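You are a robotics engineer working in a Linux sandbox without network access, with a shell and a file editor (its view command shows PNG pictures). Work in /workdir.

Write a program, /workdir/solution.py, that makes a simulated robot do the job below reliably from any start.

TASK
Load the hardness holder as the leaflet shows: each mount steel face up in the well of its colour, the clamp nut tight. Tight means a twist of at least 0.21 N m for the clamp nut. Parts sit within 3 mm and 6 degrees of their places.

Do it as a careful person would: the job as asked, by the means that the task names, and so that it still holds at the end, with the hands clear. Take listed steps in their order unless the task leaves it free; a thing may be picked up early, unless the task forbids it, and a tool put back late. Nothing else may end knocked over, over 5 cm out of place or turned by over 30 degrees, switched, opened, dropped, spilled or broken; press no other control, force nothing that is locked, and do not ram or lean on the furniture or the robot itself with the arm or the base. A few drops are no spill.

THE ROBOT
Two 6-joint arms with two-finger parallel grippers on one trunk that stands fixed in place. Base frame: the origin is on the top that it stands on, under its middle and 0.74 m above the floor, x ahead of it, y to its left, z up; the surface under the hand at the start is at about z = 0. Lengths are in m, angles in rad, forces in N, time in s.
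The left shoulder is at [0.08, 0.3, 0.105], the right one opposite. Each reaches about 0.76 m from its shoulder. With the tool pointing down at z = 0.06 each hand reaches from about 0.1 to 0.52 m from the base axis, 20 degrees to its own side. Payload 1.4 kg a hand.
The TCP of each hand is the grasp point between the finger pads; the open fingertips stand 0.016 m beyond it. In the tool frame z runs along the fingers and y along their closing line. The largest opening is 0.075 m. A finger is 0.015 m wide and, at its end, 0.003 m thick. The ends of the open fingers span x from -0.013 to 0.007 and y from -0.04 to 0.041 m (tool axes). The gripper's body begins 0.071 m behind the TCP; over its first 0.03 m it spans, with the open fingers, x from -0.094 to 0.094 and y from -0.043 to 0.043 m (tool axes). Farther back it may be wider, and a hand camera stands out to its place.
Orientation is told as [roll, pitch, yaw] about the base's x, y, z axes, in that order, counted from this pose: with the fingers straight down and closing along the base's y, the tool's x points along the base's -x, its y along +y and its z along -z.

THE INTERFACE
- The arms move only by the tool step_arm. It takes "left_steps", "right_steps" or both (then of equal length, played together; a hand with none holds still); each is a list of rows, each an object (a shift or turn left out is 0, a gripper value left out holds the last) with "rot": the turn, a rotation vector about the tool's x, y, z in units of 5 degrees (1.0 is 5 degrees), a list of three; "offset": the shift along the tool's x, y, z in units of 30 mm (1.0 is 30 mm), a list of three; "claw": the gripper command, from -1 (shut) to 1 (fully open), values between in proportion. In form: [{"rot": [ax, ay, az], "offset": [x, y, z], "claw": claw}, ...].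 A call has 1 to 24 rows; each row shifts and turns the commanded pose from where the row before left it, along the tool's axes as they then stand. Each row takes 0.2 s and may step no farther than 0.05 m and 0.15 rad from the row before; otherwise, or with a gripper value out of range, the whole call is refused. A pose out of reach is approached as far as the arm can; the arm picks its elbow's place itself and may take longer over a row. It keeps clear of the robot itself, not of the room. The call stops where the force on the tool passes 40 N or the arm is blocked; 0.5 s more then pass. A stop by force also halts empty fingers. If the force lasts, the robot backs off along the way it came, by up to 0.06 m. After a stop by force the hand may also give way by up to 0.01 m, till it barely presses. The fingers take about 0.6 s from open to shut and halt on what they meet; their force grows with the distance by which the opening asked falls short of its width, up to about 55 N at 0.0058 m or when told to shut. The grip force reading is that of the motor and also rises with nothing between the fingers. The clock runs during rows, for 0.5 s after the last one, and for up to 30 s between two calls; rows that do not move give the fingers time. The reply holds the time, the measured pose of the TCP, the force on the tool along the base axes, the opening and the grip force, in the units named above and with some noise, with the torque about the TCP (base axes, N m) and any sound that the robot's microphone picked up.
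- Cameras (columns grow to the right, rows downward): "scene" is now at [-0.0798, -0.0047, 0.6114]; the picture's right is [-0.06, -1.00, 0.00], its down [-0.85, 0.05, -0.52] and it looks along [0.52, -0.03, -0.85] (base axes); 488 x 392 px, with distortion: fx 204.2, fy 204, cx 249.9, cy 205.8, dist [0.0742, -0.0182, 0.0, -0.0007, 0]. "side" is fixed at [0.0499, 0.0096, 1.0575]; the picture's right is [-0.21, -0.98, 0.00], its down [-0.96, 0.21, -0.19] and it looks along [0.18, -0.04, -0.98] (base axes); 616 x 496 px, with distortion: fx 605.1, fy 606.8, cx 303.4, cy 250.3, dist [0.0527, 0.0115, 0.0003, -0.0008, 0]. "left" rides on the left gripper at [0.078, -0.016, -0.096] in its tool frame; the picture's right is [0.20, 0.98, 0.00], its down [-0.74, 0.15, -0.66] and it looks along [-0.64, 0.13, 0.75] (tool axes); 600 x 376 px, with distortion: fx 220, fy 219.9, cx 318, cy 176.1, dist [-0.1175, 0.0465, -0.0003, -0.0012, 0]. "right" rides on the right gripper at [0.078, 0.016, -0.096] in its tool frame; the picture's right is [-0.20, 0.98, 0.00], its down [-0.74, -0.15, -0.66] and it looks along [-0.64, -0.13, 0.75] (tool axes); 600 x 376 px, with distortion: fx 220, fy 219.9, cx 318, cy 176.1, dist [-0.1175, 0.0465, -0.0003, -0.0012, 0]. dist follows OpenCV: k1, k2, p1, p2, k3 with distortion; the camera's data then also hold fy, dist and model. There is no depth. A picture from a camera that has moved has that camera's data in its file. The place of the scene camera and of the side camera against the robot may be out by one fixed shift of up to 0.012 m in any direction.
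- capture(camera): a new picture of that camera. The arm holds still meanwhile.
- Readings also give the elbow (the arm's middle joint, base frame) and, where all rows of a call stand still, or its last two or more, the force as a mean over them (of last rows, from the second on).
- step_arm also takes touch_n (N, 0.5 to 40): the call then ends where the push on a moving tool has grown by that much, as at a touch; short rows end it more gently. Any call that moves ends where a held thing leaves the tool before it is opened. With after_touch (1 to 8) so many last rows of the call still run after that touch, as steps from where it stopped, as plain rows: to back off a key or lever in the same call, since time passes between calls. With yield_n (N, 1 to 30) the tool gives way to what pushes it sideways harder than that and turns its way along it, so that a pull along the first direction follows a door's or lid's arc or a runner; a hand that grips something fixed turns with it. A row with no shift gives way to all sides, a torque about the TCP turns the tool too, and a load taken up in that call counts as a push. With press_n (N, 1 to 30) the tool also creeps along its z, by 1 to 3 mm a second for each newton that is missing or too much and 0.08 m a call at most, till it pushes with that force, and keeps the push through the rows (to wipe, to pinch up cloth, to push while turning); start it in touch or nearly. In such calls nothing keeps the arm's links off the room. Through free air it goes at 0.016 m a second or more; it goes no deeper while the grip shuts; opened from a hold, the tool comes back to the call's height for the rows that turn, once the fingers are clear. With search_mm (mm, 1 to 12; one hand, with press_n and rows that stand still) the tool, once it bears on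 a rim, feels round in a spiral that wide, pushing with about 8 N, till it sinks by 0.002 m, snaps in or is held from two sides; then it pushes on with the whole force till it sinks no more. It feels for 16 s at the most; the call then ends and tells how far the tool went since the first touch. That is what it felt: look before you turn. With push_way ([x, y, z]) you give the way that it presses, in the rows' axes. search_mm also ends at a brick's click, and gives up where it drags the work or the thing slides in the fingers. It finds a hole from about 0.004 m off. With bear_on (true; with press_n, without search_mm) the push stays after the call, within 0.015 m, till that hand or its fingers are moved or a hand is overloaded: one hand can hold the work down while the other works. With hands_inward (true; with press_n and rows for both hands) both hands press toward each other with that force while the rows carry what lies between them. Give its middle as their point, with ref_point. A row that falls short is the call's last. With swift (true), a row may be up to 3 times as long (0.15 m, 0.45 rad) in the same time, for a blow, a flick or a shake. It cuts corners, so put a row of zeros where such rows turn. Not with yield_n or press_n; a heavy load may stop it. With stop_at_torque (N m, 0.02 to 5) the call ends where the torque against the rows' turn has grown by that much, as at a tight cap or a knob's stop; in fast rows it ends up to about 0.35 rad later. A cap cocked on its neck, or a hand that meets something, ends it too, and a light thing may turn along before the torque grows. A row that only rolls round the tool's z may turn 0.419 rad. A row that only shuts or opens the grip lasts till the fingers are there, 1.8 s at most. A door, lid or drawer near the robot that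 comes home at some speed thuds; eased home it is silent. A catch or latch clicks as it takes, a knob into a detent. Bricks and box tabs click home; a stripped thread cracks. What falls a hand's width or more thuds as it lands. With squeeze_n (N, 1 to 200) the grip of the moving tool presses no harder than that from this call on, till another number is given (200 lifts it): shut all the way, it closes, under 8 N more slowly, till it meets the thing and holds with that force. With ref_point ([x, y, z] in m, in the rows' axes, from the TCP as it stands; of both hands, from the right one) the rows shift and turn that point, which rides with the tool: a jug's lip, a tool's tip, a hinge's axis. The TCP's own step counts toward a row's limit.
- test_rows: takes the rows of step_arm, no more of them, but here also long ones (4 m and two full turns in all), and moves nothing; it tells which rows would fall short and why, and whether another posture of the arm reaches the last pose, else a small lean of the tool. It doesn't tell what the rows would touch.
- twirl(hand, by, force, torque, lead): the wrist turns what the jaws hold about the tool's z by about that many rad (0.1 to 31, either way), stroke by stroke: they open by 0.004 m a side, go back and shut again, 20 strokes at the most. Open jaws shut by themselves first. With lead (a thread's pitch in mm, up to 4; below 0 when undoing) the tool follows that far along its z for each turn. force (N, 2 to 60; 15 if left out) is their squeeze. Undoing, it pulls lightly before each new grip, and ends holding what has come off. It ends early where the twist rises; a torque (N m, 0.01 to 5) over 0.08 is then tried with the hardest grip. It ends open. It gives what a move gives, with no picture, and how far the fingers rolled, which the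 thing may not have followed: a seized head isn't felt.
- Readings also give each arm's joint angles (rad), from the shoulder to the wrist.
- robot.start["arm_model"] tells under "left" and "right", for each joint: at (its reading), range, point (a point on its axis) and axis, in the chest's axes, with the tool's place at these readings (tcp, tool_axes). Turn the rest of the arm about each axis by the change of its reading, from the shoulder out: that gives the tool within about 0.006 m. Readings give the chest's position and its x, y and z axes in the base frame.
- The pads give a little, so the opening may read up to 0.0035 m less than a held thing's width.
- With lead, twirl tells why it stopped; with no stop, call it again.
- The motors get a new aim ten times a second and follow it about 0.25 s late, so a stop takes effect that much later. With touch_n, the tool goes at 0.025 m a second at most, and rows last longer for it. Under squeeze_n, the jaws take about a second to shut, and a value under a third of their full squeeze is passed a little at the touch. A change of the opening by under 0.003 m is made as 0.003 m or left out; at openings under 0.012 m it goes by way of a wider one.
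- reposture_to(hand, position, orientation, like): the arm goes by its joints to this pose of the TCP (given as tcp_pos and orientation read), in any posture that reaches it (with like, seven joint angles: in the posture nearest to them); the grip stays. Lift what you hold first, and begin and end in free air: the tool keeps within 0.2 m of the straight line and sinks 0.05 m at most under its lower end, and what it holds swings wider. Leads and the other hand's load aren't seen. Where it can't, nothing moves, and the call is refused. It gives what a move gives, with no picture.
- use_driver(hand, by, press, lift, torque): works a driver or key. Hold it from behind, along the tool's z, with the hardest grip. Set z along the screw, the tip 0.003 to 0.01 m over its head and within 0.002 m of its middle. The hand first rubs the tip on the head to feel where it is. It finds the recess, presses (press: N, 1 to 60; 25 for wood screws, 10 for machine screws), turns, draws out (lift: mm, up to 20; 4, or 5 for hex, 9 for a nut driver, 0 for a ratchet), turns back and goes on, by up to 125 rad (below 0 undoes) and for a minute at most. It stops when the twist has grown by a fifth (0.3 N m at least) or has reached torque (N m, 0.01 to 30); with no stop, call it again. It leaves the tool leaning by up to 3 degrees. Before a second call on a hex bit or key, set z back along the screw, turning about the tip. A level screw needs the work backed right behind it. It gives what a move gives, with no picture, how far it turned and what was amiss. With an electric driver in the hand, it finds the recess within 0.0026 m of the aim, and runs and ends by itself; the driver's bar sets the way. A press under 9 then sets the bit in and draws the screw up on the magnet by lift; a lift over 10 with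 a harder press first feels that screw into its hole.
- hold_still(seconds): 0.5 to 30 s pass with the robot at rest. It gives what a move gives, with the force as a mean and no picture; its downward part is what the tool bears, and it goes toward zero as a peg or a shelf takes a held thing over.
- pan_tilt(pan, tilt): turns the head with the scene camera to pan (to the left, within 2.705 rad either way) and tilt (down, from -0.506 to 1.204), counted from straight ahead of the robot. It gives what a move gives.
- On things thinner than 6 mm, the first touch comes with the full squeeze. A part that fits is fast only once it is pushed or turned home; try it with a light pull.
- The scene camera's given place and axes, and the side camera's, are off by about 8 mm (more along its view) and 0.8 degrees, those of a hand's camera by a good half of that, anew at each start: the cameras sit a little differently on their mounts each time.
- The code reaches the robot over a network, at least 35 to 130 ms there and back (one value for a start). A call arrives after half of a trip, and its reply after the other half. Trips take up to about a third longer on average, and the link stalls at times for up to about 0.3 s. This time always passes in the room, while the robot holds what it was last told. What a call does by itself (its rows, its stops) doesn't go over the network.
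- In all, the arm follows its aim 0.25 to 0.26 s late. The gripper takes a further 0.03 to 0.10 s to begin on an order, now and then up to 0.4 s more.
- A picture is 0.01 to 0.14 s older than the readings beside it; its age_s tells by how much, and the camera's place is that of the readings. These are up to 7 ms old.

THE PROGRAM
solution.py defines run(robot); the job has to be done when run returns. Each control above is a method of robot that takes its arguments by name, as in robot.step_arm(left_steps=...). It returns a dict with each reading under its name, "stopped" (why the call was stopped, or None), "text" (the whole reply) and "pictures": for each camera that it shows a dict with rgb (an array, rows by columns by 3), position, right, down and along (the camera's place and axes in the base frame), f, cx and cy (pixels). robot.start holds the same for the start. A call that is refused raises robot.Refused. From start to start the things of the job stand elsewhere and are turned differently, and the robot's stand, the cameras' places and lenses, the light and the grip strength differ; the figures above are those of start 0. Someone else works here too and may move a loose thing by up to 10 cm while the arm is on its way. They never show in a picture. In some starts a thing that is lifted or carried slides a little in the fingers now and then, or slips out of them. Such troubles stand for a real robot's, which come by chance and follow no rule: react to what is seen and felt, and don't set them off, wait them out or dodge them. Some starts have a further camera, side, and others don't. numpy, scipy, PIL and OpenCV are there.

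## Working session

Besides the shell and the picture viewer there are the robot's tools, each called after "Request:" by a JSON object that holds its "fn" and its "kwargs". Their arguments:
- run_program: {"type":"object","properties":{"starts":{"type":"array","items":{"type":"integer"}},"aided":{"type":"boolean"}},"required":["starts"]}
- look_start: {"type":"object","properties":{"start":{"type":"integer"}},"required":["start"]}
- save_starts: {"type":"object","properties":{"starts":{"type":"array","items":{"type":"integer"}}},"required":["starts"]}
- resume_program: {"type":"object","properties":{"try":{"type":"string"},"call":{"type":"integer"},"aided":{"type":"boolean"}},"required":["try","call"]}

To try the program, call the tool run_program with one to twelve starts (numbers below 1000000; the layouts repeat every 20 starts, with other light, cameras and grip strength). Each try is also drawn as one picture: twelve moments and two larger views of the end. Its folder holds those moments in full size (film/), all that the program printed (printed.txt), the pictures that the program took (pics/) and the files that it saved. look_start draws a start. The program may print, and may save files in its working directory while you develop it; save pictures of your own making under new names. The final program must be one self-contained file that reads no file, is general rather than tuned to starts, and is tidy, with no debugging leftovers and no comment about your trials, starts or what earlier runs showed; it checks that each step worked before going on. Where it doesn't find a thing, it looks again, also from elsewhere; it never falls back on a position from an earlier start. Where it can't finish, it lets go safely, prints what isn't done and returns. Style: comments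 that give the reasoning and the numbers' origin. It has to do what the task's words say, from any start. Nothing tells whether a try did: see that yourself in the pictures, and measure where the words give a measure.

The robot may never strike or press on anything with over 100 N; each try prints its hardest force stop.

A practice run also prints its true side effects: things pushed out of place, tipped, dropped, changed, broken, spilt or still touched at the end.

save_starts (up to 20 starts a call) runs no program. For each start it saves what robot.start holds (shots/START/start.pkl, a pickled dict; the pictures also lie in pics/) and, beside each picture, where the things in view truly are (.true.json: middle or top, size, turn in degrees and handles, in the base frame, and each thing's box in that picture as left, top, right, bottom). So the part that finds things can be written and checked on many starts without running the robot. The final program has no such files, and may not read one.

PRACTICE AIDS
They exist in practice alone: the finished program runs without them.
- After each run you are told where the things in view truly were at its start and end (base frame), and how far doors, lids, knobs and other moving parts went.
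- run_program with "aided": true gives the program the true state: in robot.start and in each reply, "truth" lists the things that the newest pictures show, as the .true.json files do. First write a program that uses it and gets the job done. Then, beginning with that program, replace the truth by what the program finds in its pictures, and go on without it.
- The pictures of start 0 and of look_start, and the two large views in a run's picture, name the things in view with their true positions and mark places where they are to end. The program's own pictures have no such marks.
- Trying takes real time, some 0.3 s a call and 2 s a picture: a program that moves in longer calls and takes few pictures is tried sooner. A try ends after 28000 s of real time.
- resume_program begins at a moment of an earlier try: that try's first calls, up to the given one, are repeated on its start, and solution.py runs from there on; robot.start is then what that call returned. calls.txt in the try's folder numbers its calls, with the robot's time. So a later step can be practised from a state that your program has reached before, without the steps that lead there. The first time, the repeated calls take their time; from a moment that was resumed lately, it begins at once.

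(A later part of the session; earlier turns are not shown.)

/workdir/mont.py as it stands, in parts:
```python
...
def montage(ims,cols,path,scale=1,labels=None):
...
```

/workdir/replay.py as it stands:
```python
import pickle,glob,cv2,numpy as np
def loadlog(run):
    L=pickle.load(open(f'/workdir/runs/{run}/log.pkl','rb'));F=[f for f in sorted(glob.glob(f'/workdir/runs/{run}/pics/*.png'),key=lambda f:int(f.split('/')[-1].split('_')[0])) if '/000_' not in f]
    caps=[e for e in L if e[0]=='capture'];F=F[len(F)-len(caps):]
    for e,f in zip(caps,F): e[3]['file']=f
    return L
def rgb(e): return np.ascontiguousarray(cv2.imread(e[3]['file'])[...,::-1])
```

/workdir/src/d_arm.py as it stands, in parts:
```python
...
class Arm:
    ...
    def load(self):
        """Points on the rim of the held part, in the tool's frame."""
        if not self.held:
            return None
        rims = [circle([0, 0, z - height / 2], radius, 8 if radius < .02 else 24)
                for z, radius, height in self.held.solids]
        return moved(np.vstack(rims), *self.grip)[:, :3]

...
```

```bash
cd /workdir && cut -c1-190 runs/012_start35/out.txt | sed -n '151,400p' | grep -v "  feel\|  pick" | cut -c1-170 | head -90; echo ======; grep -v "  feel\|  pick" runs/012_start22/out.txt | cut -c1-170 | tail -60
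```

```text
270 put first (117.1 243.6 57.3 T0 y0) q4.9  true(117 243 57 T0 y-66) left cost 0.0 yaw 0 pitch 0 FINAL [66.  0. 39.] T0
278   lined up 2.1 yaw 0.2
284   lined up 0.8 yaw 0.1
291   check 0.75 20 [ 0.1  0.1 -0. ]
291 SEATED first (66.1 0.1 39.0 T0 y150) q4.9  true(66 0 39 T0 y83)
291 plan second (50.1 338.0 17.0 T0 y0) q3.3  true(50 338 17 T0 y-122) left cost 0.0 yaw 330 pitch 0 FINAL [-66.   0.  39.] T0
299   shut 10.8
302 put second (53.2 338.8 50.7 T1 y0) q5.2  true(53 338 50 T1 y-122) left cost 0.0 yaw 0 pitch 0 FINAL [-66.   0.  39.] T0
309   lined up 0.6 yaw 0.1
316   check 0.76 20 [-0.3  0.3 -0.1]
316 SEATED second (-66.3 0.3 38.9 T0 y-0) q5.2  true(-66 0 39 T0 y-123)
319 inspect window (53.5 -282.7 19.9 T0 y69) q0.0  true(53 -282 20 T0 y69)
321 inspect window (53.5 -282.7 19.9 T0 y69) q0.0  true(53 -282 20 T0 y69)
323 inspect window (53.5 -282.7 19.9 T0 y69) q0.0  true(53 -282 20 T0 y69)
325 inspect window (53.5 -282.7 19.9 T0 y69) q0.0  true(53 -282 20 T0 y69)
327 inspect window (53.5 -282.7 19.9 T0 y69) q0.0  true(53 -282 20 T0 y69)
327 plan window (53.5 -282.7 19.9 T0 y69) q1.0 inferred true(53 -282 20 T0 y69) right cost 0.1 yaw 308 pitch -8 FINAL [ 0.  0. 52.] T0
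330 INTERRUPTED the part is not where it was
332 inspect window (53.5 -282.7 19.9 T0 y69) q0.0 inferred true(53 -282 20 T0 y69)
334 inspect window (53.5 -282.7 19.9 T0 y69) q0.0 inferred true(53 -282 20 T0 y69)
336 inspect window (53.5 -282.7 19.9 T0 y69) q0.0 inferred true(53 -282 20 T0 y69)
338 inspect window (53.5 -282.7 19.9 T0 y69) q0.0 inferred true(53 -282 20 T0 y69)
340 inspect window (53.5 -282.7 19.9 T0 y69) q0.0 inferred true(53 -282 20 T0 y69)
340 plan window (53.5 -282.7 19.9 T0 y69) q1.0 inferred true(53 -282 20 T0 y69) right cost 0.1 yaw 308 pitch -8 FINAL [ 0.  0. 52.] T0
343 INTERRUPTED the part is not where it was
345 inspect window (53.5 -282.7 19.9 T0 y69) q0.0 inferred true(53 -282 20 T0 y69)
347 inspect window (53.5 -282.7 19.9 T0 y69) q0.0 inferred true(53 -282 20 T0 y69)
349 inspect window (53.5 -282.7 19.9 T0 y69) q0.0 inferred true(53 -282 20 T0 y69)
351 inspect window (53.5 -282.7 19.9 T0 y69) q0.0 inferred true(53 -282 20 T0 y69)
353 inspect window (53.5 -282.7 19.9 T0 y69) q0.0 inferred true(53 -282 20 T0 y69)
353 plan window (53.5 -282.7 19.9 T0 y69) q1.0 inferred true(53 -282 20 T0 y69) right cost 0.1 yaw 308 pitch -8 FINAL [ 0.  0. 52.] T0
356 INTERRUPTED the part is not where it was
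358 inspect window (53.5 -282.7 19.9 T0 y69) q0.0 inferred true(53 -282 20 T0 y69)
360 inspect window (53.5 -282.7 19.9 T0 y69) q0.0 inferred true(53 -282 20 T0 y69)
362 inspect window (53.5 -282.7 19.9 T0 y69) q0.0 inferred true(53 -282 20 T0 y69)
364 inspect window (53.5 -282.7 19.9 T0 y69) q0.0 inferred true(53 -282 20 T0 y69)
366 inspect window (53.5 -282.7 19.9 T0 y69) q0.0 inferred true(53 -282 20 T0 y69)
366 plan window (53.5 -282.7 19.9 T0 y69) q1.0 inferred true(53 -282 20 T0 y69) right cost 0.1 yaw 308 pitch -8 FINAL [ 0.  0. 52.] T0
369 INTERRUPTED the part is not where it was
371 inspect window (53.5 -282.7 19.9 T0 y69) q0.0 inferred true(53 -282 20 T0 y69)
373 inspect window (53.5 -282.7 19.9 T0 y69) q0.0 inferred true(53 -282 20 T0 y69)
375 inspect window (53.5 -282.7 19.9 T0 y69) q0.0 inferred true(53 -282 20 T0 y69)
377 inspect window (53.5 -282.7 19.9 T0 y69) q0.0 inferred true(53 -282 20 T0 y69)
379 inspect window (53.5 -282.7 19.9 T0 y69) q0.0 inferred true(53 -282 20 T0 y69)
379 plan window (53.5 -282.7 19.9 T0 y69) q1.0 inferred true(53 -282 20 T0 y69) right cost 0.1 yaw 308 pitch -8 FINAL [ 0.  0. 52.] T0
382 INTERRUPTED the part is not where it was
384 inspect window (53.5 -282.7 19.9 T0 y69) q0.0 inferred true(53 -282 20 T0 y69)
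386 inspect window (53.5 -282.7 19.9 T0 y69) q0.0 inferred true(53 -282 20 T0 y69)
388 inspect window (53.5 -282.7 19.9 T0 y69) q0.0 inferred true(53 -282 20 T0 y69)
390 inspect window (53.5 -282.7 19.9 T0 y69) q0.0 inferred true(53 -282 20 T0 y69)
392 inspect window (53.5 -282.7 19.9 T0 y69) q0.0 inferred true(53 -282 20 T0 y69)
392 plan window (53.5 -282.7 19.9 T0 y69) q1.0 inferred true(53 -282 20 T0 y69) right cost 0.1 yaw 308 pitch -8 FINAL [ 0.  0. 52.] T0
395 INTERRUPTED the part is not where it was
397 inspect window (53.5 -282.7 19.9 T0 y69) q0.0 inferred true(53 -282 20 T0 y69)
399 inspect window (53.5 -282.7 19.9 T0 y69) q0.0 inferred true(53 -282 20 T0 y69)
401 inspect window (53.5 -282.7 19.9 T0 y69) q0.0 inferred true(53 -282 20 T0 y69)
403 inspect window (53.5 -282.7 19.9 T0 y69) q0.0 inferred true(53 -282 20 T0 y69)
405 inspect window (53.5 -282.7 19.9 T0 y69) q0.0 inferred true(53 -282 20 T0 y69)
405 plan window (53.5 -282.7 19.9 T0 y69) q1.0 inferred true(53 -282 20 T0 y69) right cost 0.1 yaw 308 pitch -8 FINAL [ 0.  0. 52.] T0
408 INTERRUPTED the part is not where it was
410 inspect window (53.5 -282.7 19.9 T0 y69) q0.0 inferred true(53 -282 20 T0 y69)
412 inspect window (53.5 -282.7 19.9 T0 y69) q0.0 inferred true(53 -282 20 T0 y69)
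414 inspect window (53.5 -282.7 19.9 T0 y69) q0.0 inferred true(53 -282 20 T0 y69)
416 inspect window (52.7 -283.2 20.2 T0 y68) q4.7 inferred true(53 -282 20 T0 y69)
416 plan window (52.7 -283.2 20.2 T0 y68) q4.7 inferred true(53 -282 20 T0 y69) right cost 0.1 yaw 101 pitch -8 FINAL [ 0.  0. 52.] T0
418 INTERRUPTED the part is not where it was
420 inspect window (52.7 -283.2 20.2 T0 y68) q0.0 inferred true(53 -282 20 T0 y69)
422 inspect window (52.7 -283.2 20.2 T0 y68) q0.0 inferred true(53 -282 20 T0 y69)
424 inspect window (52.7 -283.2 20.2 T0 y68) q0.0 inferred true(53 -282 20 T0 y69)
426 inspect window (52.7 -283.2 20.2 T0 y68) q0.0 inferred true(53 -282 20 T0 y69)
428 inspect window (52.7 -283.2 20.2 T0 y68) q0.0 inferred true(53 -282 20 T0 y69)
428 plan window (52.7 -283.2 20.2 T0 y68) q1.0 inferred true(53 -282 20 T0 y69) right cost 0.1 yaw 101 pitch -8 FINAL [ 0.  0. 52.] T0
430 INTERRUPTED the part is not where it was
432 inspect window (52.7 -283.2 20.2 T0 y68) q0.0 inferred true(53 -282 20 T0 y69)
434 inspect window (52.7 -283.2 20.2 T0 y68) q0.0 inferred true(53 -282 20 T0 y69)
436 inspect window (52.7 -283.2 20.2 T0 y68) q0.0 inferred true(53 -282 20 T0 y69)
438 inspect window (52.7 -283.2 20.2 T0 y68) q0.0 inferred true(53 -282 20 T0 y69)
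440 inspect window (52.7 -283.2 20.2 T0 y68) q0.0 inferred true(53 -282 20 T0 y69)
440 plan window (52.7 -283.2 20.2 T0 y68) q1.0 inferred true(53 -282 20 T0 y69) right cost 0.1 yaw 101 pitch -8 FINAL [ 0.  0. 52.] T0
442 INTERRUPTED the part is not where it was
444 inspect window (52.7 -283.2 20.2 T0 y68) q0.0 inferred true(53 -282 20 T0 y69)
446 inspect window (52.7 -283.2 20.2 T0 y68) q0.0 inferred true(53 -282 20 T0 y69)
448 inspect window (52.7 -283.2 20.2 T0 y68) q0.0 inferred true(53 -282 20 T0 y69)
450 inspect window (52.7 -283.2 20.2 T0 y68) q0.0 inferred true(53 -282 20 T0 y69)
452 inspect window (52.7 -283.2 20.2 T0 y68) q0.0 inferred true(53 -282 20 T0 y69)
452 plan window (52.7 -283.2 20.2 T0 y68) q1.0 inferred true(53 -282 20 T0 y69) right cost 0.1 yaw 101 pitch -8 FINAL [ 0.  0. 52.] T0
454 INTERRUPTED the part is not where it was
456 inspect window (52.7 -283.2 20.2 T0 y68) q0.0 inferred true(53 -282 20 T0 y69)
458 inspect window (52.7 -283.2 20.2 T0 y68) q0.0 inferred true(53 -282 20 T0 y69)
460 inspect window (52.7 -283.2 20.2 T0 y68) q0.0 inferred true(53 -282 20 T0 y69)
======
112   shut 28.5
115 put white (-66.8 152.4 48.1 T0 y161) q5.9 seen true(-66 153 48 T0 y160) right cost 0.0 yaw 0 pitch 0 FINAL [-46.8 -27.   32. ] T0
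123   lined up 0.8 yaw 0.3
129   lined up 0.3 yaw 0.2
136   check 0.78 32 [ 0.2 -0.1  0.1]
136 SEATED white (-46.6 -27.1 32.1 T0 y-1) q5.9 seen true(-46 -27 32 T0 y0)
136 plan red (-44.9 -129.3 20.0 T0 y3) q3.7 seen true(-45 -129 20 T0 y4) right cost 0.0 yaw 0 pitch 0 FINAL [ 46.8 -27.   32. ] T0
145   shut 28.9
148 put red (-44.6 -128.8 50.1 T1 y5) q5.3 seen true(-44 -129 50 T0 y5) right cost 0.0 yaw 0 pitch 0 FINAL [ 46.8 -27.   32. ] T0
155   lined up 1.1 yaw 0.2
161   lined up 0.1 yaw 0.3
168   check 0.84 32 [-0.1 -0.5  0.1]
168 SEATED red (46.6 -27.5 32.1 T0 y-1) q5.3 seen true(47 -27 32 T0 y0)
168 plan black (121.0 63.1 20.0 T0 y178) q3.0 seen true(121 63 20 T0 y179) right cost 0.0 yaw 300 pitch 0 FINAL [ -0. -54.  32.] T0
176   shut 28.9
179 put black (121.8 62.8 48.4 T0 y178) q5.6 seen true(121 63 49 T0 y179) right cost 0.0 yaw 0 pitch 0 FINAL [ -0. -54.  32.] T0
187   lined up 1.2 yaw 0.3
193   lined up 1.0 yaw 0.2
200   check 0.61 32 [-0.2 -0.6 -0.1]
200 SEATED black (-0.2 -54.6 31.9 T0 y0) q5.6 seen true(0 -54 32 T0 y1)
208 inspect green (-119.5 313.8 14.7 T88 y-174) q0.0  true(-118 313 15 T90 y4)
211 inspect green (-129.3 310.9 13.8 T87 y-175) q2.0  true(-118 313 15 T90 y4)
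213 inspect green (-120.0 314.0 14.4 T92 y-76) q2.3 seen true(-118 313 15 T90 y4)
213 plan green (-120.0 314.0 14.4 T92 y-76) q2.3 seen true(-118 313 15 T90 y4) left cost 11.5 yaw 2 pitch 8 relay [ 85.  250.   25.4] T92
222   shut 28.9
225 put green (-125.7 314.9 41.7 T91 y-76) q2.8 seen true(-119 314 44 T90 y2) left cost 11.2 yaw 0 pitch 0 relay [-55.  160.   25.2] T91
234   set down green (-52.0 159.7 24.3 T91 y-35) q4.5 seen true(-52 160 25 T90 y46)
234 plan green (-52.0 159.7 24.3 T91 y-35) q4.5 seen true(-52 160 25 T90 y46) right cost 4.5 yaw 44 pitch -40 relay [ -20.  -140.    22.8] T11
237 INTERRUPTED the part is not where it was
239 inspect green (-50.9 160.8 24.3 T93 y-34) q4.0 seen true(-52 160 25 T90 y46)
239 plan green (-50.9 160.8 24.3 T93 y-34) q4.0 seen true(-52 160 25 T90 y46) right cost 4.6 yaw 43 pitch -40 relay [120.   10.   23.1] T13
241 INTERRUPTED the part is not where it was
243 inspect green (-51.1 161.1 24.4 T93 y-35) q4.1 seen true(-52 160 25 T90 y46)
243 plan green (-51.1 161.1 24.4 T93 y-35) q4.1 seen true(-52 160 25 T90 y46) right cost 4.6 yaw 44 pitch -40 relay [ -20.  -140.    23.2] T13
245 INTERRUPTED the part is not where it was
247 inspect green (-50.9 160.8 24.4 T93 y-34) q4.1 seen true(-52 160 25 T90 y46)
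247 plan green (-50.9 160.8 24.4 T93 y-34) q4.1 seen true(-52 160 25 T90 y46) right cost 4.6 yaw 44 pitch -40 relay [-20.  160.   23.2] T13
249 INTERRUPTED the part is not where it was
251 inspect green (-50.8 160.7 24.3 T94 y-34) q4.1 seen true(-52 160 25 T90 y46)
251 plan green (-50.8 160.7 24.3 T94 y-34) q4.1 seen true(-52 160 25 T90 y46) right cost 4.6 yaw 45 pitch -40 relay [-20.  160.   23.4] T14
253 INTERRUPTED the part is not where it was
255 inspect green (-51.4 160.6 24.6 T93 y-35) q3.8 seen true(-52 160 25 T90 y46)
255 plan green (-51.4 160.6 24.6 T93 y-35) q3.8 seen true(-52 160 25 T90 y46) right cost 4.5 yaw 43 pitch -40 relay [ -20.  -140.    23.1] T13
257 INTERRUPTED the part is not where it was
259 inspect green (-51.2 160.5 24.5 T93 y-35) q3.7 seen true(-52 160 25 T90 y46)
259 plan green (-51.2 160.5 24.5 T93 y-35) q3.7 seen true(-52 160 25 T90 y46) right cost 4.5 yaw 43 pitch -40 relay [120. -20.  23.] T13
261 INTERRUPTED the part is not where it was
263 inspect green (-51.3 160.8 24.6 T93 y-35) q3.8 seen true(-52 160 25 T90 y46)
263 plan green (-51.3 160.8 24.6 T93 y-35) q3.8 seen true(-52 160 25 T90 y46) right cost 4.5 yaw 43 pitch -40 relay [120.   10.   23.1] T13
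265 INTERRUPTED the part is not where it was
267 inspect green (-51.2 160.6 24.5 T92 y-35) q3.7 seen true(-52 160 25 T90 y46)
267 plan green (-51.2 160.6 24.5 T92 y-35) q3.7 seen true(-52 160 25 T90 y46) right cost 4.5 yaw 42 pitch -40 relay [ 15.  130.   22.9] T12
269 INTERRUPTED the part is not where it was
271 inspect green (-50.9 160.6 24.3 T94 y-34) q4.1 seen true(-52 160 25 T90 y46)
271 plan green (-50.9 160.6 24.3 T94 y-34) q4.1 seen true(-52 160 25 T90 y46) right cost 4.6 yaw 45 pitch -40 relay [-20.  160.   23.3] T14
273 INTERRUPTED the part is not where it was
275 inspect green (-51.1 160.7 24.4 T93 y-34) q4.0 seen true(-52 160 25 T90 y46)
275 plan green (-51.1 160.7 24.4 T93 y-34) q4.0 seen true(-52 160 25 T90 y46) right cost 4.6 yaw 44 pitch -40 relay [120.   10.   23.2] T13
277 INTERRUPTED the part is not where it was
Not done: the green mount would not go to its place
```

```bash
cd /workdir && grep -v "  feel\|  pick" runs/012_start24/out.txt | cut -c1-170 | grep -v "search" | tail -95
```

```text
33 plan green (114.1 124.7 20.0 T0 y-80) q3.2 seen true(114 125 20 T0 y-81) left cost 0.0 yaw 300 pitch 0 FINAL [46.8 27.  32. ] T0
43   shut 28.7
46 put green (114.1 127.3 42.1 T1 y-80) q5.3 seen true(113 127 43 T1 y-81) left cost 0.0 yaw 0 pitch 0 FINAL [46.8 27.  32. ] T0
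53   lined up 1.1 yaw 0.1
59   lined up 0.7 yaw 0.3
66   check 0.79 32 [-0.2 -0.  -0. ]
66 SEATED green (46.6 27.0 32.0 T0 y-1) q5.3 seen true(46 27 32 T0 y-1)
66 plan yellow (18.8 121.0 20.0 T0 y125) q3.4 seen true(19 121 20 T0 y125) left cost 0.0 yaw 330 pitch 0 FINAL [-46.8  27.   32. ] T0
76   shut 28.8
79 put yellow (18.5 121.6 51.5 T2 y121) q4.5 seen true(19 121 51 T0 y125) left cost 0.0 yaw 0 pitch 0 FINAL [-46.8  27.   32. ] T0
86   lined up 2.7 yaw 1.0
92   lined up 0.6 yaw 1.1
99   check 0.79 32 [ 0.1 -0.1  0. ]
99 SEATED yellow (-46.7 26.9 32.0 T0 y3) q4.5 seen true(-47 27 32 T0 y3)
101 inspect black (102.1 266.5 20.0 T0 y49) q4.7 seen true(102 266 20 T0 y50)
101 plan black (102.1 266.5 20.0 T0 y49) q4.7 seen true(102 266 20 T0 y50) left cost 0.0 yaw 255 pitch 0 FINAL [ -0. -54.  32.] T0
109   shut 29.0
112 put black (100.8 265.4 51.0 T1 y49) q4.3 seen true(100 266 51 T0 y50) left cost 0.0 yaw 0 pitch 0 FINAL [ -0. -54.  32.] T0
119   lined up 1.3 yaw 0.1
125   lined up 0.9 yaw -0.1
132   check 0.76 32 [ 0.4  0.2 -0.1]
132 SEATED black (0.4 -53.8 31.9 T0 y0) q4.3 seen true(0 -54 32 T0 y0)
132 plan red (-78.0 -275.0 20.0 T0 y-90) q3.0 seen true(-78 -274 20 T0 y-90) right cost 0.2 yaw 60 pitch 8 FINAL [ 46.8 -27.   32. ] T0
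143   shut 28.8
146 put red (-75.7 -272.0 51.2 T2 y-90) q5.8 seen true(-75 -272 52 T1 y-90) right cost 0.1 yaw 0 pitch 0 FINAL [ 46.8 -27.   32. ] T0
153   lined up 0.7 yaw 0.0
160   check 0.86 30 [-0.1 -0.1  0. ]
160 SEATED red (46.6 -27.1 32.0 T0 y-0) q5.8 seen true(46 -27 32 T0 y0)
160 plan blue (-125.8 -235.3 9.9 T0 y-160) q4.7 seen true(-125 -235 10 T0 y-160) left cost 1.9 yaw 30 pitch 32 FINAL [ 0. 54. 32.] T0
178   shut 28.6
181 put blue (-126.6 -235.4 38.4 T0 y-161) q4.5 seen true(-123 -233 38 T1 y-160) left cost 2.9 yaw 0 pitch 0 relay [120. 280.  22.] T8
191   set down blue (118.2 278.5 20.0 T0 y50) q3.6 seen true(118 279 20 T0 y49)
191 plan blue (118.2 278.5 20.0 T0 y50) q3.6 seen true(118 279 20 T0 y49) left cost 0.0 yaw 285 pitch 0 FINAL [ 0. 54. 32.] T0
199   shut 28.6
202 put blue (117.3 279.2 51.6 T1 y48) q5.2 seen true(118 279 51 T1 y49) left cost 0.1 yaw 0 pitch 0 FINAL [ 0. 54. 32.] T0
209   lined up 4.1 yaw 0.4
215   lined up 2.1 yaw 0.2
221   lined up 2.9 yaw 0.5
227   lined up 2.6 yaw 0.4
233   lined up 0.9 yaw -0.1
240   check 0.68 34 [ 0.4  0.6 -0.2]
240 SEATED blue (0.4 54.6 31.8 T0 y1) q5.2 seen true(0 54 32 T0 y1)
242 inspect white (-136.2 287.7 10.1 T0 y3) q3.5 seen true(-137 286 10 T0 y3)
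242 plan white (-136.2 287.7 10.1 T0 y3) q3.5 seen true(-137 286 10 T0 y3) left cost 6.9 yaw 30 pitch 32 FINAL [-46.8 -27.   32. ] T0
245 INTERRUPTED things are not as they were seen before
245 plan white (-138.4 290.6 10.0 T0 y2) q4.2 seen true(-137 286 10 T0 y3) left cost 8.8 yaw 30 pitch 40 relay [ 15.  190.   23.7] T16
258   shut 28.7
261 put white (-133.7 289.5 38.0 T1 y1) q4.3 seen true(-133 285 37 T1 y2) left cost 2.7 yaw 0 pitch 0 FINAL [-46.8 -27.   32. ] T0
270   lined up 1.5 yaw 0.0
276   lined up 1.4 yaw 0.5
282   lined up 1.1 yaw 0.2
284   STUCK
290   lined up 0.4 yaw 0.1
292   STUCK
298   lined up 0.9 yaw -0.2
300   STUCK
306   lined up 2.4 yaw 0.0
306 INTERRUPTED the part does not go in
306 put white (-45.0 -25.4 40.5 T0 y0) q4.3 seen true(-43 -25 40 T8 y1) left cost 2.5 yaw 0 pitch 0 FINAL [-46.8 -27.   32. ] T0
313   lined up 0.6 yaw 0.1
315   STUCK
321   lined up 1.2 yaw 0.2
327   lined up 0.8 yaw 0.1
329   STUCK
335   lined up 0.7 yaw 0.2
337   STUCK
343   lined up 1.0 yaw 0.3
345   STUCK
351   lined up 0.8 yaw -0.0
353   STUCK
353 INTERRUPTED the part does not go in
353 put white (-47.7 -27.2 37.6 T0 y0) q4.3 seen true(-45 -26 38 T12 y1) left cost 2.5 yaw 0 pitch 0 FINAL [-46.8 -27.   32. ] T0
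360   lined up 0.9 yaw -0.0
366   lined up 2.6 yaw 0.6
372   lined up 0.2 yaw 0.1
379   check 0.72 28 [-0.4 -0.  -0.1]
379 SEATED white (-47.1 -27.0 31.9 T0 y-1) q4.3 seen true(-47 -27 32 T0 y1)
379 plan second (125.2 216.6 27.0 T0 y0) q4.5  true(142 202 16 T90 y-38) left cost 0.0 yaw 90 pitch 0 FINAL [-66.   0.  39.] T0
381 INTERRUPTED the part is not where it was
383 inspect second ?
418 inspect second (136.7 207.3 15.6 T86 y141) q2.1  true(142 202 16 T90 y-38)
418 plan second (136.7 207.3 15.6 T86 y141) q2.1 inferred true(142 202 16 T90 y-38) left cost 5.7 yaw 321 pitch -40 FINAL [-66.   0.  39.] T0
420 INTERRUPTED the part is not where it was
422 inspect second (135.2 209.3 15.7 T85 y141) q1.9 inferred true(142 202 16 T90 y-38)
422 plan second (135.2 209.3 15.7 T85 y141) q1.9 inferred true(142 202 16 T90 y-38) left cost 6.0 yaw 321 pitch -40 FINAL [-66.   0.  39.] T0
424 INTERRUPTED the part is not where it was
426 inspect second (135.2 209.3 15.7 T85 y141) q0.0 inferred true(142 202 16 T90 y-38)
428 inspect second (142.4 202.2 16.0 T92 y141) q2.6 inferred true(142 202 16 T90 y-38)
428 plan second (142.4 202.2 16.0 T92 y141) q2.6 inferred true(142 202 16 T90 y-38) left cost inf yaw 321 pitch -40 FINAL [-66.   0.  39.] T0
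Not done: there is no way to take the second guide pin
```

```bash
cd /workdir && sed -n '/^245 plan/,/^310/p' runs/012_start24/out.txt | cut -c1-200; python3 - <<'E'
import pickle,numpy as np
L=pickle.load(open('runs/012_start24/log.pkl','rb'))
last=None
for e in L[1:]:
    t=e[3].get('truth')
    if t:
        for x in t:
            if x['name']=='guide pin' and x['centre'][1]>.1:
                s=(np.round(x['centre'],3).tolist(),x['tilt'])
                if s!=last: print(e[1],e[0],s)
                last=s
E
```

```text
245 plan white (-138.4 290.6 10.0 T0 y2) q4.2 seen true(-137 286 10 T0 y3) left cost 8.8 yaw 30 pitch 40 relay [ 15.  190.   23.7] T16
248   pick white (-138.3 290.4 10.0 T0 y1) q4.5 seen true(-137 286 10 T0 y3) fix 0.00/5 err [ 22.2   0.8 -26.5]
250   pick white (-138.1 290.6 10.0 T0 y1) q5.0 seen true(-137 286 10 T0 y3) fix 0.00/3 err [ 9.5 -0.3 -9.9]
252   pick white (-138.1 290.8 9.9 T0 y-0) q4.8 seen true(-137 286 10 T0 y3) fix 0.00/2 err [ 6.1  0.1 -3.1]
254   pick white (-138.2 291.2 9.9 T0 y1) q4.6 seen true(-137 286 10 T0 y3) fix 0.00/2 err [ 5.8  0.1 -2.8]
256   pick white (-138.4 291.5 10.0 T0 y1) q4.3 seen true(-137 286 10 T0 y3) fix 0.00/2 err [ 5.5  0.6 -2.8]
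258   shut 28.7
259   feel white (-136.8 288.9 9.7 T0 y1) q4.3 seen true(-135 283 10 T0 y2) fix 0.00/2 sup 0.87 grip [-9.7  0.1 18.1] [37.5 -2. ] gap 28.7 F [ 1.  -2.4 13.5]
261   feel white (-133.7 289.5 38.0 T1 y1) q4.3 seen true(-133 285 37 T1 y2) fix 0.00/5 sup 0.82 grip [-9.9  0.  18.3] [37.5 -2. ] gap 28.7 F [-0.6 -0.3 -2.2]
261 put white (-133.7 289.5 38.0 T1 y1) q4.3 seen true(-133 285 37 T1 y2) left cost 2.7 yaw 0 pitch 0 FINAL [-46.8 -27.   32. ] T0
265   feel white (-47.2 -31.5 49.0 T2 y-1) q4.3 seen true(-47 -31 49 T0 y-1) fix 0.89/168 sup 0.77 grip [-9.7  0.3 18.5] [37.6 -2. ] gap 28.7 F [-0.7 -0.1  0.9]
268   feel white (-47.7 -28.7 44.9 T0 y-0) q4.3 seen true(-47 -28 45 T1 y0) fix 0.87/153 sup 0.53 grip [-9.6  0.3 18.6] [37.6 -2. ] gap 28.7 F [-0.4 -0.7  1. ]
270   feel white (-47.0 -28.5 44.3 T0 y0) q4.3 seen true(-46 -28 44 T1 y0) fix 0.87/157 sup 0.63 grip [-9.5  0.4 18.7] [37.7 -2. ] gap 28.7 F [ 2.  -1.1  6.9]
270   lined up 1.5 yaw 0.0
274   feel white (-47.4 -28.3 46.3 T1 y-0) q4.3 seen true(-46 -28 46 T1 y0) fix 0.87/163 sup 0.59 grip [-9.5  0.4 18.7] [37.7 -2. ] gap 28.7 F [-4.8  2.5  0.5]
276   feel white (-46.4 -25.8 40.0 T0 y0) q4.3 seen true(-46 -25 40 T2 y1) fix 0.88/163 sup 0.67 grip [-9.5  0.4 18.6] [37.7 -2. ] gap 28.7 F [-1.5 -0.5  3.1]
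276   lined up 1.4 yaw 0.5
280   feel white (-48.1 -27.7 45.8 T0 y-0) q4.3 seen true(-47 -27 45 T1 y0) fix 0.89/158 sup 0.68 grip [-9.2  0.6 18.5] [37.6 -2. ] gap 28.7 F [ 0.2 -0.1  0.4]
282   feel white (-45.9 -26.2 42.1 T1 y0) q4.3 seen true(-45 -26 42 T1 y1) fix 0.87/166 sup 0.73 grip [-9.1  0.8 18.5] [37.2 -2. ] gap 28.7 F [0. 1. 2.]
282   lined up 1.1 yaw 0.2
284   feel white (-47.8 -26.8 38.7 T1 y0) q4.3 seen true(-46 -26 39 T5 y1) fix 0.82/160 sup 0.61 grip [-9.   0.7 18.5] [37.2 -2. ] gap 28.7 F [ 0.2 -0.7  3. ]
284   STUCK
288   feel white (-48.5 -28.8 46.9 T0 y-0) q4.3 seen true(-47 -28 46 T6 y0) fix 0.88/157 sup 0.79 grip [-9.1  0.6 18.6] [37.3 -2. ] gap 28.7 F [ 0.2 -0.3  0.3]
290   feel white (-47.1 -26.9 41.4 T0 y0) q4.3 seen true(-45 -26 41 T6 y1) fix 0.88/160 sup 0.58 grip [-9.1  0.7 18.6] [37.3 -2. ] gap 28.7 F [-0.2 -0.6  0.4]
290   lined up 0.4 yaw 0.1
292   feel white (-47.8 -26.8 38.5 T0 y0) q4.3 seen true(-46 -26 38 T7 y1) fix 0.84/162 sup 0.57 grip [-9.1  0.7 18.6] [37.3 -2. ] gap 28.7 F [ 1.2 -1.   3.9]
292   STUCK
296   feel white (-49.0 -28.1 45.4 T0 y-0) q4.3 seen true(-47 -27 45 T7 y0) fix 0.87/156 sup 0.72 grip [-9.2  0.7 18.6] [37.3 -2. ] gap 28.7 F [-0.5 -0.8  1.8]
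298   feel white (-46.9 -26.1 40.3 T0 y-0) q4.3 seen true(-45 -25 40 T7 y0) fix 0.88/162 sup 0.62 grip [-9.1  0.7 18.6] [37.3 -2. ] gap 28.7 F [-0.1  0.5  1.6]
298   lined up 0.9 yaw -0.2
300   feel white (-49.2 -27.8 37.0 T1 y0) q4.3 seen true(-47 -27 37 T7 y1) fix 0.86/156 sup 0.58 grip [-9.1  0.9 18.5] [37.3 -2. ] gap 28.7 F [ 0.7 -0.7  1.8]
300   STUCK
304   feel white (-49.5 -27.6 46.3 T1 y-0) q4.3 seen true(-47 -27 46 T7 y0) fix 0.88/156 sup 0.61 grip [-9.2  0.9 18.6] [37.3 -2. ] gap 28.7 F [0.3 0.1 0.9]
306   feel white (-45.0 -25.4 40.5 T0 y0) q4.3 seen true(-43 -25 40 T8 y1) fix 0.85/170 sup 0.82 grip [-9.3  1.  18.5] [37.3 -2. ] gap 28.7 F [ 0.4 -0.7  1.4]
306   lined up 2.4 yaw 0.0
306 INTERRUPTED the part does not go in
306 put white (-45.0 -25.4 40.5 T0 y0) q4.3 seen true(-43 -25 40 T8 y1) left cost 2.5 yaw 0 pitch 0 FINAL [-46.8 -27.   32. ] T0
308   feel white (-51.8 -29.2 58.0 T1 y-1) q4.3 seen true(-50 -29 58 T7 y-1) fix 0.88/165 sup 0.58 grip [-9.3  1.1 18.6] [37.3 -2. ] gap 28.7 F [-0.3 -1.   0.6]
311   feel white (-48.3 -26.6 44.0 T0 y-0) q4.3 seen true(-46 -26 44 T8 y0) fix 0.85/162 sup 0.57 grip [-9.   1.  18.8] [37.4 -2. ] gap 28.7 F [-1.1  0.5  0.1]
313   feel white (-46.1 -26.8 41.3 T0 y0) q4.3 seen true(-44 -26 41 T8 y1) fix 0.88/166 sup 0.74 grip [-9.1  0.9 18.7] [37.2 -2. ] gap 28.7 F [0.8 0.4 1. ]
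313   lined up 0.6 yaw 0.1
315   feel white (-47.2 -26.9 38.7 T1 y0) q4.3 seen true(-45 -26 39 T9 y1) fix 0.85/162 sup 0.63 grip [-9.1  0.8 18.7] [37.2 -2. ] gap 28.7 F [ 1.2 -0.7  4.2]
315   STUCK
319   feel white (-48.5 -27.8 45.8 T0 y-0) q4.3 seen true(-46 -27 45 T10 y0) fix 0.88/160 sup 0.80 grip [-9.   0.7 18.7] [37.2 -2. ] gap 28.7 F [0.3 0.8 1.1]
321   feel white (-46.1 -26.0 42.1 T0 y0) q4.3 seen true(-44 -25 42 T12 y1) fix 0.87/167 sup 0.66 grip [-9.1  0.7 18.7] [37.2 -2. ] gap 28.6 F [-0.1 -0.3  1.6]
321   lined up 1.2 yaw 0.2
325   feel white (-49.2 -27.6 45.7 T0 y-0) q4.3 seen true(-47 -27 45 T12 y1) fix 0.87/159 sup 0.67 grip [-9.2  0.6 18.8] [37.2 -2. ] gap 28.6 F [ 0.5 -0.4  0.9]
327   feel white (-46.2 -26.3 40.3 T0 y0) q4.3 seen true(-44 -25 40 T12 y1) fix 0.89/166 sup 0.72 grip [-9.2  0.6 18.8] [37.2 -2. ] gap 28.6 F [-0.5 -0.3  1.5]
327   lined up 0.8 yaw 0.1
329   feel white (-46.8 -26.8 38.1 T0 y0) q4.3 seen true(-44 -26 38 T12 y1) fix 0.88/160 sup 0.71 grip [-9.2  0.6 18.8] [37.3 -2. ] gap 28.6 F [ 0.7 -0.6  4.8]
329   STUCK
333   feel white (-48.6 -28.0 45.1 T0 y-0) q4.3 seen true(-46 -27 45 T12 y0) fix 0.87/158 sup 0.75 grip [-9.   0.8 18.8] [37.3 -2. ] gap 28.6 F [-0.7 -0.7  0.9]
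335   feel white (-46.2 -26.5 39.9 T0 y0) q4.3 seen true(-44 -26 40 T12 y1) fix 0.89/165 sup 0.70 grip [-9.1  0.8 18.7] [37.2 -2. ] gap 28.6 F [ 0.4 -0.2  0.7]
335   lined up 0.7 yaw 0.2
337   feel white (-48.7 -27.6 37.5 T1 y0) q4.3 seen true(-46 -27 38 T11 y1) fix 0.85/156 sup 0.47 grip [-9.1  0.7 18.8] [37.3 -2. ] gap 28.6 F [-0.5 -0.3  3.3]
337   STUCK
341   feel white (-48.5 -28.6 47.1 T1 y-0) q4.3 seen true(-46 -28 47 T12 y0) fix 0.86/161 sup 0.79 grip [-9.1  0.6 18.8] [37.2 -2. ] gap 28.6 F [ 0.2 -1.   0.7]
343   feel white (-45.8 -26.9 42.5 T0 y0) q4.3 seen true(-43 -26 42 T12 y1) fix 0.88/167 sup 0.72 grip [-9.2  0.6 18.7] [37.2 -2. ] gap 28.6 F [ 0.2 -0.6  1.1]
343   lined up 1.0 yaw 0.3
345   feel white (-47.6 -27.2 37.9 T0 y0) q4.3 seen true(-45 -26 38 T12 y1) fix 0.83/163 sup 0.62 grip [-9.1  0.6 18.8] [37.3 -2. ] gap 28.6 F [ 0.9 -0.3  4.2]
345   STUCK
349   feel white (-48.7 -28.5 46.4 T0 y-1) q4.3 seen true(-46 -27 46 T12 y0) fix 0.87/160 sup 0.76 grip [-9.3  0.5 18.8] [37.3 -2. ] gap 28.6 F [-0.7  0.1  0. ]
351   feel white (-47.3 -26.4 40.1 T0 y-0) q4.3 seen true(-45 -25 40 T12 y1) fix 0.89/160 sup 0.65 grip [-9.2  0.6 18.9] [37.3 -2. ] gap 28.6 F [-0.1 -0.3  1.3]
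351   lined up 0.8 yaw -0.0
353   feel white (-47.7 -27.2 37.6 T0 y0) q4.3 seen true(-45 -26 38 T12 y1) fix 0.83/163 sup 0.65 grip [-9.2  0.7 18.8] [37.3 -2. ] gap 28.6 F [ 0.5 -0.1  3.9]
353   STUCK
353 INTERRUPTED the part does not go in
353 put white (-47.7 -27.2 37.6 T0 y0) q4.3 seen true(-45 -26 38 T12 y1) left cost 2.5 yaw 0 pitch 0 FINAL [-46.8 -27.   32. ] T0
355   feel white (-52.2 -28.8 56.0 T1 y-1) q4.3 seen true(-50 -28 56 T12 y0) fix 0.89/163 sup 0.45 grip [-9.2  0.6 18.9] [37.3 -2. ] gap 28.6 F [ 0.6 -0.5  1.2]
358   feel white (-48.0 -26.9 46.1 T0 y-0) q4.3 seen true(-45 -26 46 T13 y0) fix 0.85/163 sup 0.62 grip [-9.   0.7 18.9] [37.3 -2. ] gap 28.6 F [-0.8 -0.5  1. ]
360   feel white (-46.2 -26.4 40.7 T0 y-0) q4.3 seen true(-43 -25 41 T15 y-1) fix 0.86/167 sup 0.71 grip [-8.8  0.7 19.1] [37.5 -2. ] gap 28.6 F [-0.6 -0.8  1. ]
360   lined up 0.9 yaw -0.0
364   feel white (-49.6 -28.5 44.4 T6 y-3) q4.3 seen true(-46 -27 46 T14 y-2) fix 0.86/162 sup 0.76 grip [-9.9  0.7 21.5] [32.8 -2. ] gap 28.6 F [ 1.9 -1.6  0.2]
366   feel white (-44.8 -25.3 39.1 T0 y1) q4.3 seen true(-42 -24 42 T21 y3) fix 0.81/190 sup 0.62 grip [-9.8  0.9 21.4] [32.8 -2. ] gap 28.6 F [ 3.4 -2.1 -1.4]
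366   lined up 2.6 yaw 0.6
370   feel white (-49.8 -28.4 47.8 T0 y-0) q4.3 seen true(-46 -27 50 T20 y2) fix 0.90/176 sup 0.65 grip [-9.6  1.  21.5] [32.9 -2. ] gap 28.6 F [ 0.2 -0.2  1.4]
372   feel white (-46.6 -27.1 41.7 T0 y0) q4.3 seen true(-43 -26 44 T20 y2) fix 0.87/180 sup 0.78 grip [-9.7  1.  21.4] [32.8 -2. ] gap 28.6 F [ 0.5 -0.5  1. ]
372   lined up 0.2 yaw 0.1
374   feel white (-47.7 -26.1 36.1 T0 y0) q4.3 seen true(-44 -25 39 T20 y2) fix 0.84/178 sup 0.80 grip [-9.7  1.1 21.5] [32.8 -2. ] gap 28.6 F [ 0.1 -0.2  2.7]
376   feel white (-47.7 -26.9 35.1 T0 y0) q4.3 seen true(-44 -26 38 T20 y2) fix 0.85/176 sup 0.78 grip [-9.8  1.1 21.5] [32.8 -2. ] gap 28.6 F [0.8 0.6 3.8]
379   check 0.72 28 [-0.4 -0.  -0.1]
379 SEATED white (-47.1 -27.0 31.9 T0 y-1) q4.3 seen true(-47 -27 32 T0 y1)
379 plan second (125.2 216.6 27.0 T0 y0) q4.5  true(142 202 16 T90 y-38) left cost 0.0 yaw 90 pitch 0 FINAL [-66.   0.  39.] T0
381   pick second (125.2 216.6 27.0 T0 y0) q0.0  true(142 202 16 T90 y-38) fix 0.85/88 err [  1.9   3.5 -35. ]
381 INTERRUPTED the part is not where it was
383 inspect second ?
385 search ['second guide pin']
387 search ['second guide pin']
389 search ['second guide pin']
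391 search ['second guide pin']
393 search ['second guide pin']
395 search ['second guide pin']
397 search ['second guide pin']
399 search ['second guide pin']
401 search ['second guide pin']
404 search ['second guide pin']
408 search ['second guide pin']
410 search ['second guide pin']
413 search ['second guide pin']
416 search ['second guide pin']
418 inspect second (136.7 207.3 15.6 T86 y141) q2.1  true(142 202 16 T90 y-38)
418 plan second (136.7 207.3 15.6 T86 y141) q2.1 inferred true(142 202 16 T90 y-38) left cost 5.7 yaw 321 pitch -40 FINAL [-66.   0.  39.] T0
420   pick second (136.7 207.3 15.6 T86 y141) q0.0 inferred true(142 202 16 T90 y-38) fix 0.11/170 err [-19.8  -0.1 -24.5]
420 INTERRUPTED the part is not where it was
422 inspect second (135.2 209.3 15.7 T85 y141) q1.9 inferred true(142 202 16 T90 y-38)
422 plan second (135.2 209.3 15.7 T85 y141) q1.9 inferred true(142 202 16 T90 y-38) left cost 6.0 yaw 321 pitch -40 FINAL [-66.   0.  39.] T0
424   pick second (135.2 209.3 15.7 T85 y141) q0.0 inferred true(142 202 16 T90 y-38) fix 0.10/183 err [-18.6  -1.5 -25.2]
424 INTERRUPTED the part is not where it was
426 inspect second (135.2 209.3 15.7 T85 y141) q0.0 inferred true(142 202 16 T90 y-38)
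428 inspect second (142.4 202.2 16.0 T92 y141) q2.6 inferred true(142 202 16 T90 y-38)
428 plan second (142.4 202.2 16.0 T92 y141) q2.6 inferred true(142 202 16 T90 y-38) left cost inf yaw 321 pitch -40 FINAL [-66.   0.  39.] T0
Not done: there is no way to take the second guide pin
1 step_arm ([0.405, 0.216, 0.027], 0)
189 step_arm ([0.422, 0.202, 0.016], 90)
```

```bash
cd /workdir && ls runs/012_start24/pics | head -5; ls runs/012_start24/pics | wc -l; cat mont.py; head -20 runs/012_start24/calls.txt
```

```text
000_left.json
000_left.png
000_right.json
000_right.png
000_scene.json
346
import cv2,numpy as np,pickle,sys
def load(i): return pickle.load(open(f'/workdir/shots/{i}/start.pkl','rb'))
def montage(ims,cols,path,scale=1,labels=None):
    H=max(i.shape[0] for i in ims);W=max(i.shape[1] for i in ims)
    rows=(len(ims)+cols-1)//cols
    M=np.zeros((rows*H,cols*W,3),np.uint8)
    for k,i in enumerate(ims):
        M[k//cols*H:k//cols*H+i.shape[0],k%cols*W:k%cols*W+i.shape[1]]=i
    if scale!=1: M=cv2.resize(M,None,fx=scale,fy=scale,interpolation=cv2.INTER_CUBIC if scale>1 else cv2.INTER_AREA)
    if labels:
        for k,l in enumerate(labels):
            cv2.putText(M,str(l),(int(k%cols*W*scale)+4,int(k//cols*H*scale)+16),0,0.55,(255,255,0),2)
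    cv2.imwrite(path,M[...,::-1])
import json,glob
def truth(i):
    out={}
    for f in glob.glob(f'/workdir/shots/{i}/pics/*.true.json'):
        for t in json.load(open(f))['things']:
            out[(t['name'],tuple(t['centre']))]=t
    return list(out.values())
def proj(p,P):
    P=np.asarray(P,float).reshape(-1,3)-p['position']
    x=P@p['right'];y=P@p['down'];z=P@p['along']
    x=x/z;y=y/z;k1,k2,p1,p2,k3=p['dist'];r2=x*x+y*y
    f=1+k1*r2+k2*r2*r2+k3*r2**3
    xd=x*f+2*p1*x*y+p2*(r2+2*x*x);yd=y*f+p1*(r2+2*y*y)+2*p2*x*y
    return np.stack([p['f']*xd+p['cx'],p['fy']*yd+p['cy']],1)
def ortho(p,x0=0.05,x1=0.5,y0=-0.5,y1=0.36,z=0.02,res=0.001):
    X,Y=np.meshgrid(np.arange(x1,x0,-res),np.arange(y1,y0,-res),indexing='ij')
    uv=proj(p,np.stack([X.ravel(),Y.ravel(),np.full(X.size,z)],1)).astype(np.float32).reshape(X.shape+(2,))
    return cv2.remap(p['rgb'],uv[...,0],uv[...,1],cv2.INTER_CUBIC)
1 2.0 s step_arm
2 3.7 s step_arm
3 7.3 s step_arm
4 7.4 s capture
5 9.9 s step_arm
6 10.0 s capture
7 15.4 s step_arm
8 15.5 s capture
9 20.5 s step_arm
10 20.6 s capture
11 25.0 s step_arm
12 25.1 s capture
13 30.5 s step_arm
14 34.1 s step_arm
15 34.2 s capture
16 34.4 s test_rows
17 39.8 s step_arm
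18 39.9 s capture
19 40.9 s test_rows
20 43.9 s step_arm
```

```bash
cd /workdir && sed -n '/^160 plan/,/^191 plan/p' runs/012_start24/out.txt | cut -c1-200; ls runs/012_start24/pics | sed -n 150,170p | tr '\n' ' '; cat > sh.py <<'E'
import sys,cv2,numpy as np
from replay import loadlog,rgb
from mont import montage
def pics(run,ns,cols=3,scale=1,crop=None,path='v/a.png'):
    L={e[1]:e for e in loadlog(run) if e[0]=='capture'}
    ims=[rgb(L[n]) for n in ns if n in L];lab=[n for n in ns if n in L]
    if crop: ims=[im[crop[0]:crop[1],crop[2]:crop[3]] for im in ims]
    montage(ims,cols,path,scale,lab)
if __name__=='__main__':
    a=sys.argv
    if len(a)>3: pics(a[1],eval(a[2]),int(a[3]),2,eval(a[4]) if len(a)>4 else (20,230,170,440))
    else: pics(a[1],eval(a[2]))
E
python3 sh.py 012_start24 '[181,184,186,191,270,345]'
```

```text
160 plan blue (-125.8 -235.3 9.9 T0 y-160) q4.7 seen true(-125 -235 10 T0 y-160) left cost 1.9 yaw 30 pitch 32 FINAL [ 0. 54. 32.] T0
166   pick blue (-127.1 -230.1 10.0 T0 y-159) q2.3 seen true(-125 -235 10 T0 y-160) fix 0.00/24 err [ 24.2  -4.9 -26.7]
168   pick blue (-122.5 -238.0 10.0 T0 y-159) q3.5 seen true(-122 -235 12 T9 y-159) fix 0.96/22 err [  7.1   9.  -11.3]
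170   pick blue (-125.4 -236.6 10.1 T0 y-160) q4.2 seen true(-123 -235 10 T0 y-160) fix 0.93/22 err [  6.6  -3.7 -14.4]
172   pick blue (-125.9 -238.3 10.0 T0 y-160) q4.0 seen true(-123 -235 10 T0 y-160) fix 0.00/21 err [ 2.2  2.7 -8.6]
174   pick blue (-126.9 -237.7 10.0 T0 y-160) q4.7 seen true(-123 -235 10 T0 y-160) fix 0.00/20 err [ 0.3 -1.1 -4.3]
176   pick blue (-126.4 -238.0 10.0 T0 y-160) q4.5 seen true(-123 -235 10 T0 y-160) fix 0.00/19 err [-1.8  0.8  0.1]
178   shut 28.6
179   feel blue (-127.4 -236.3 10.3 T0 y-160) q4.5 seen true(-124 -234 10 T0 y-160) fix 0.00/19 sup 0.84 grip [-0.6  0.3 13.3] [30.7  0.3] gap 28.6 F [ 1.6 -3.1 -0.5]
181   feel blue (-126.6 -235.4 38.4 T0 y-161) q4.5 seen true(-123 -233 38 T1 y-160) fix 0.00/24 sup 0.70 grip [-0.6  0.2 13.3] [30.5  0.3] gap 28.6 F [ 0.5  0.5 -2.6]
181 put blue (-126.6 -235.4 38.4 T0 y-161) q4.5 seen true(-123 -233 38 T1 y-160) left cost 2.9 yaw 0 pitch 0 relay [120. 280.  22.] T8
187   feel blue (119.1 279.8 25.8 T8 y49) q4.5 seen true(119 281 28 T8 y49) fix 0.54/66 sup 0.75 grip [-0.7  0.4 12.6] [30.8  0.3] gap 28.6 F [-0.5 -0.2  0.8]
191   set down blue (118.2 278.5 20.0 T0 y50) q3.6 seen true(118 279 20 T0 y49)
191 plan blue (118.2 278.5 20.0 T0 y50) q3.6 seen true(118 279 20 T0 y49) left cost 0.0 yaw 285 pitch 0 FINAL [ 0. 54. 32.] T0
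208_left.png 210_left.json 210_left.png 215_left.json 215_left.png 217_left.json 217_left.png 221_left.json 221_left.png 224_left.json 224_left.png 226_left.json 226_left.png 228_left.json 228_left.png 231_left.json 231_left.png 233_left.json 233_left.png 235_left.json 235_left.png 
```

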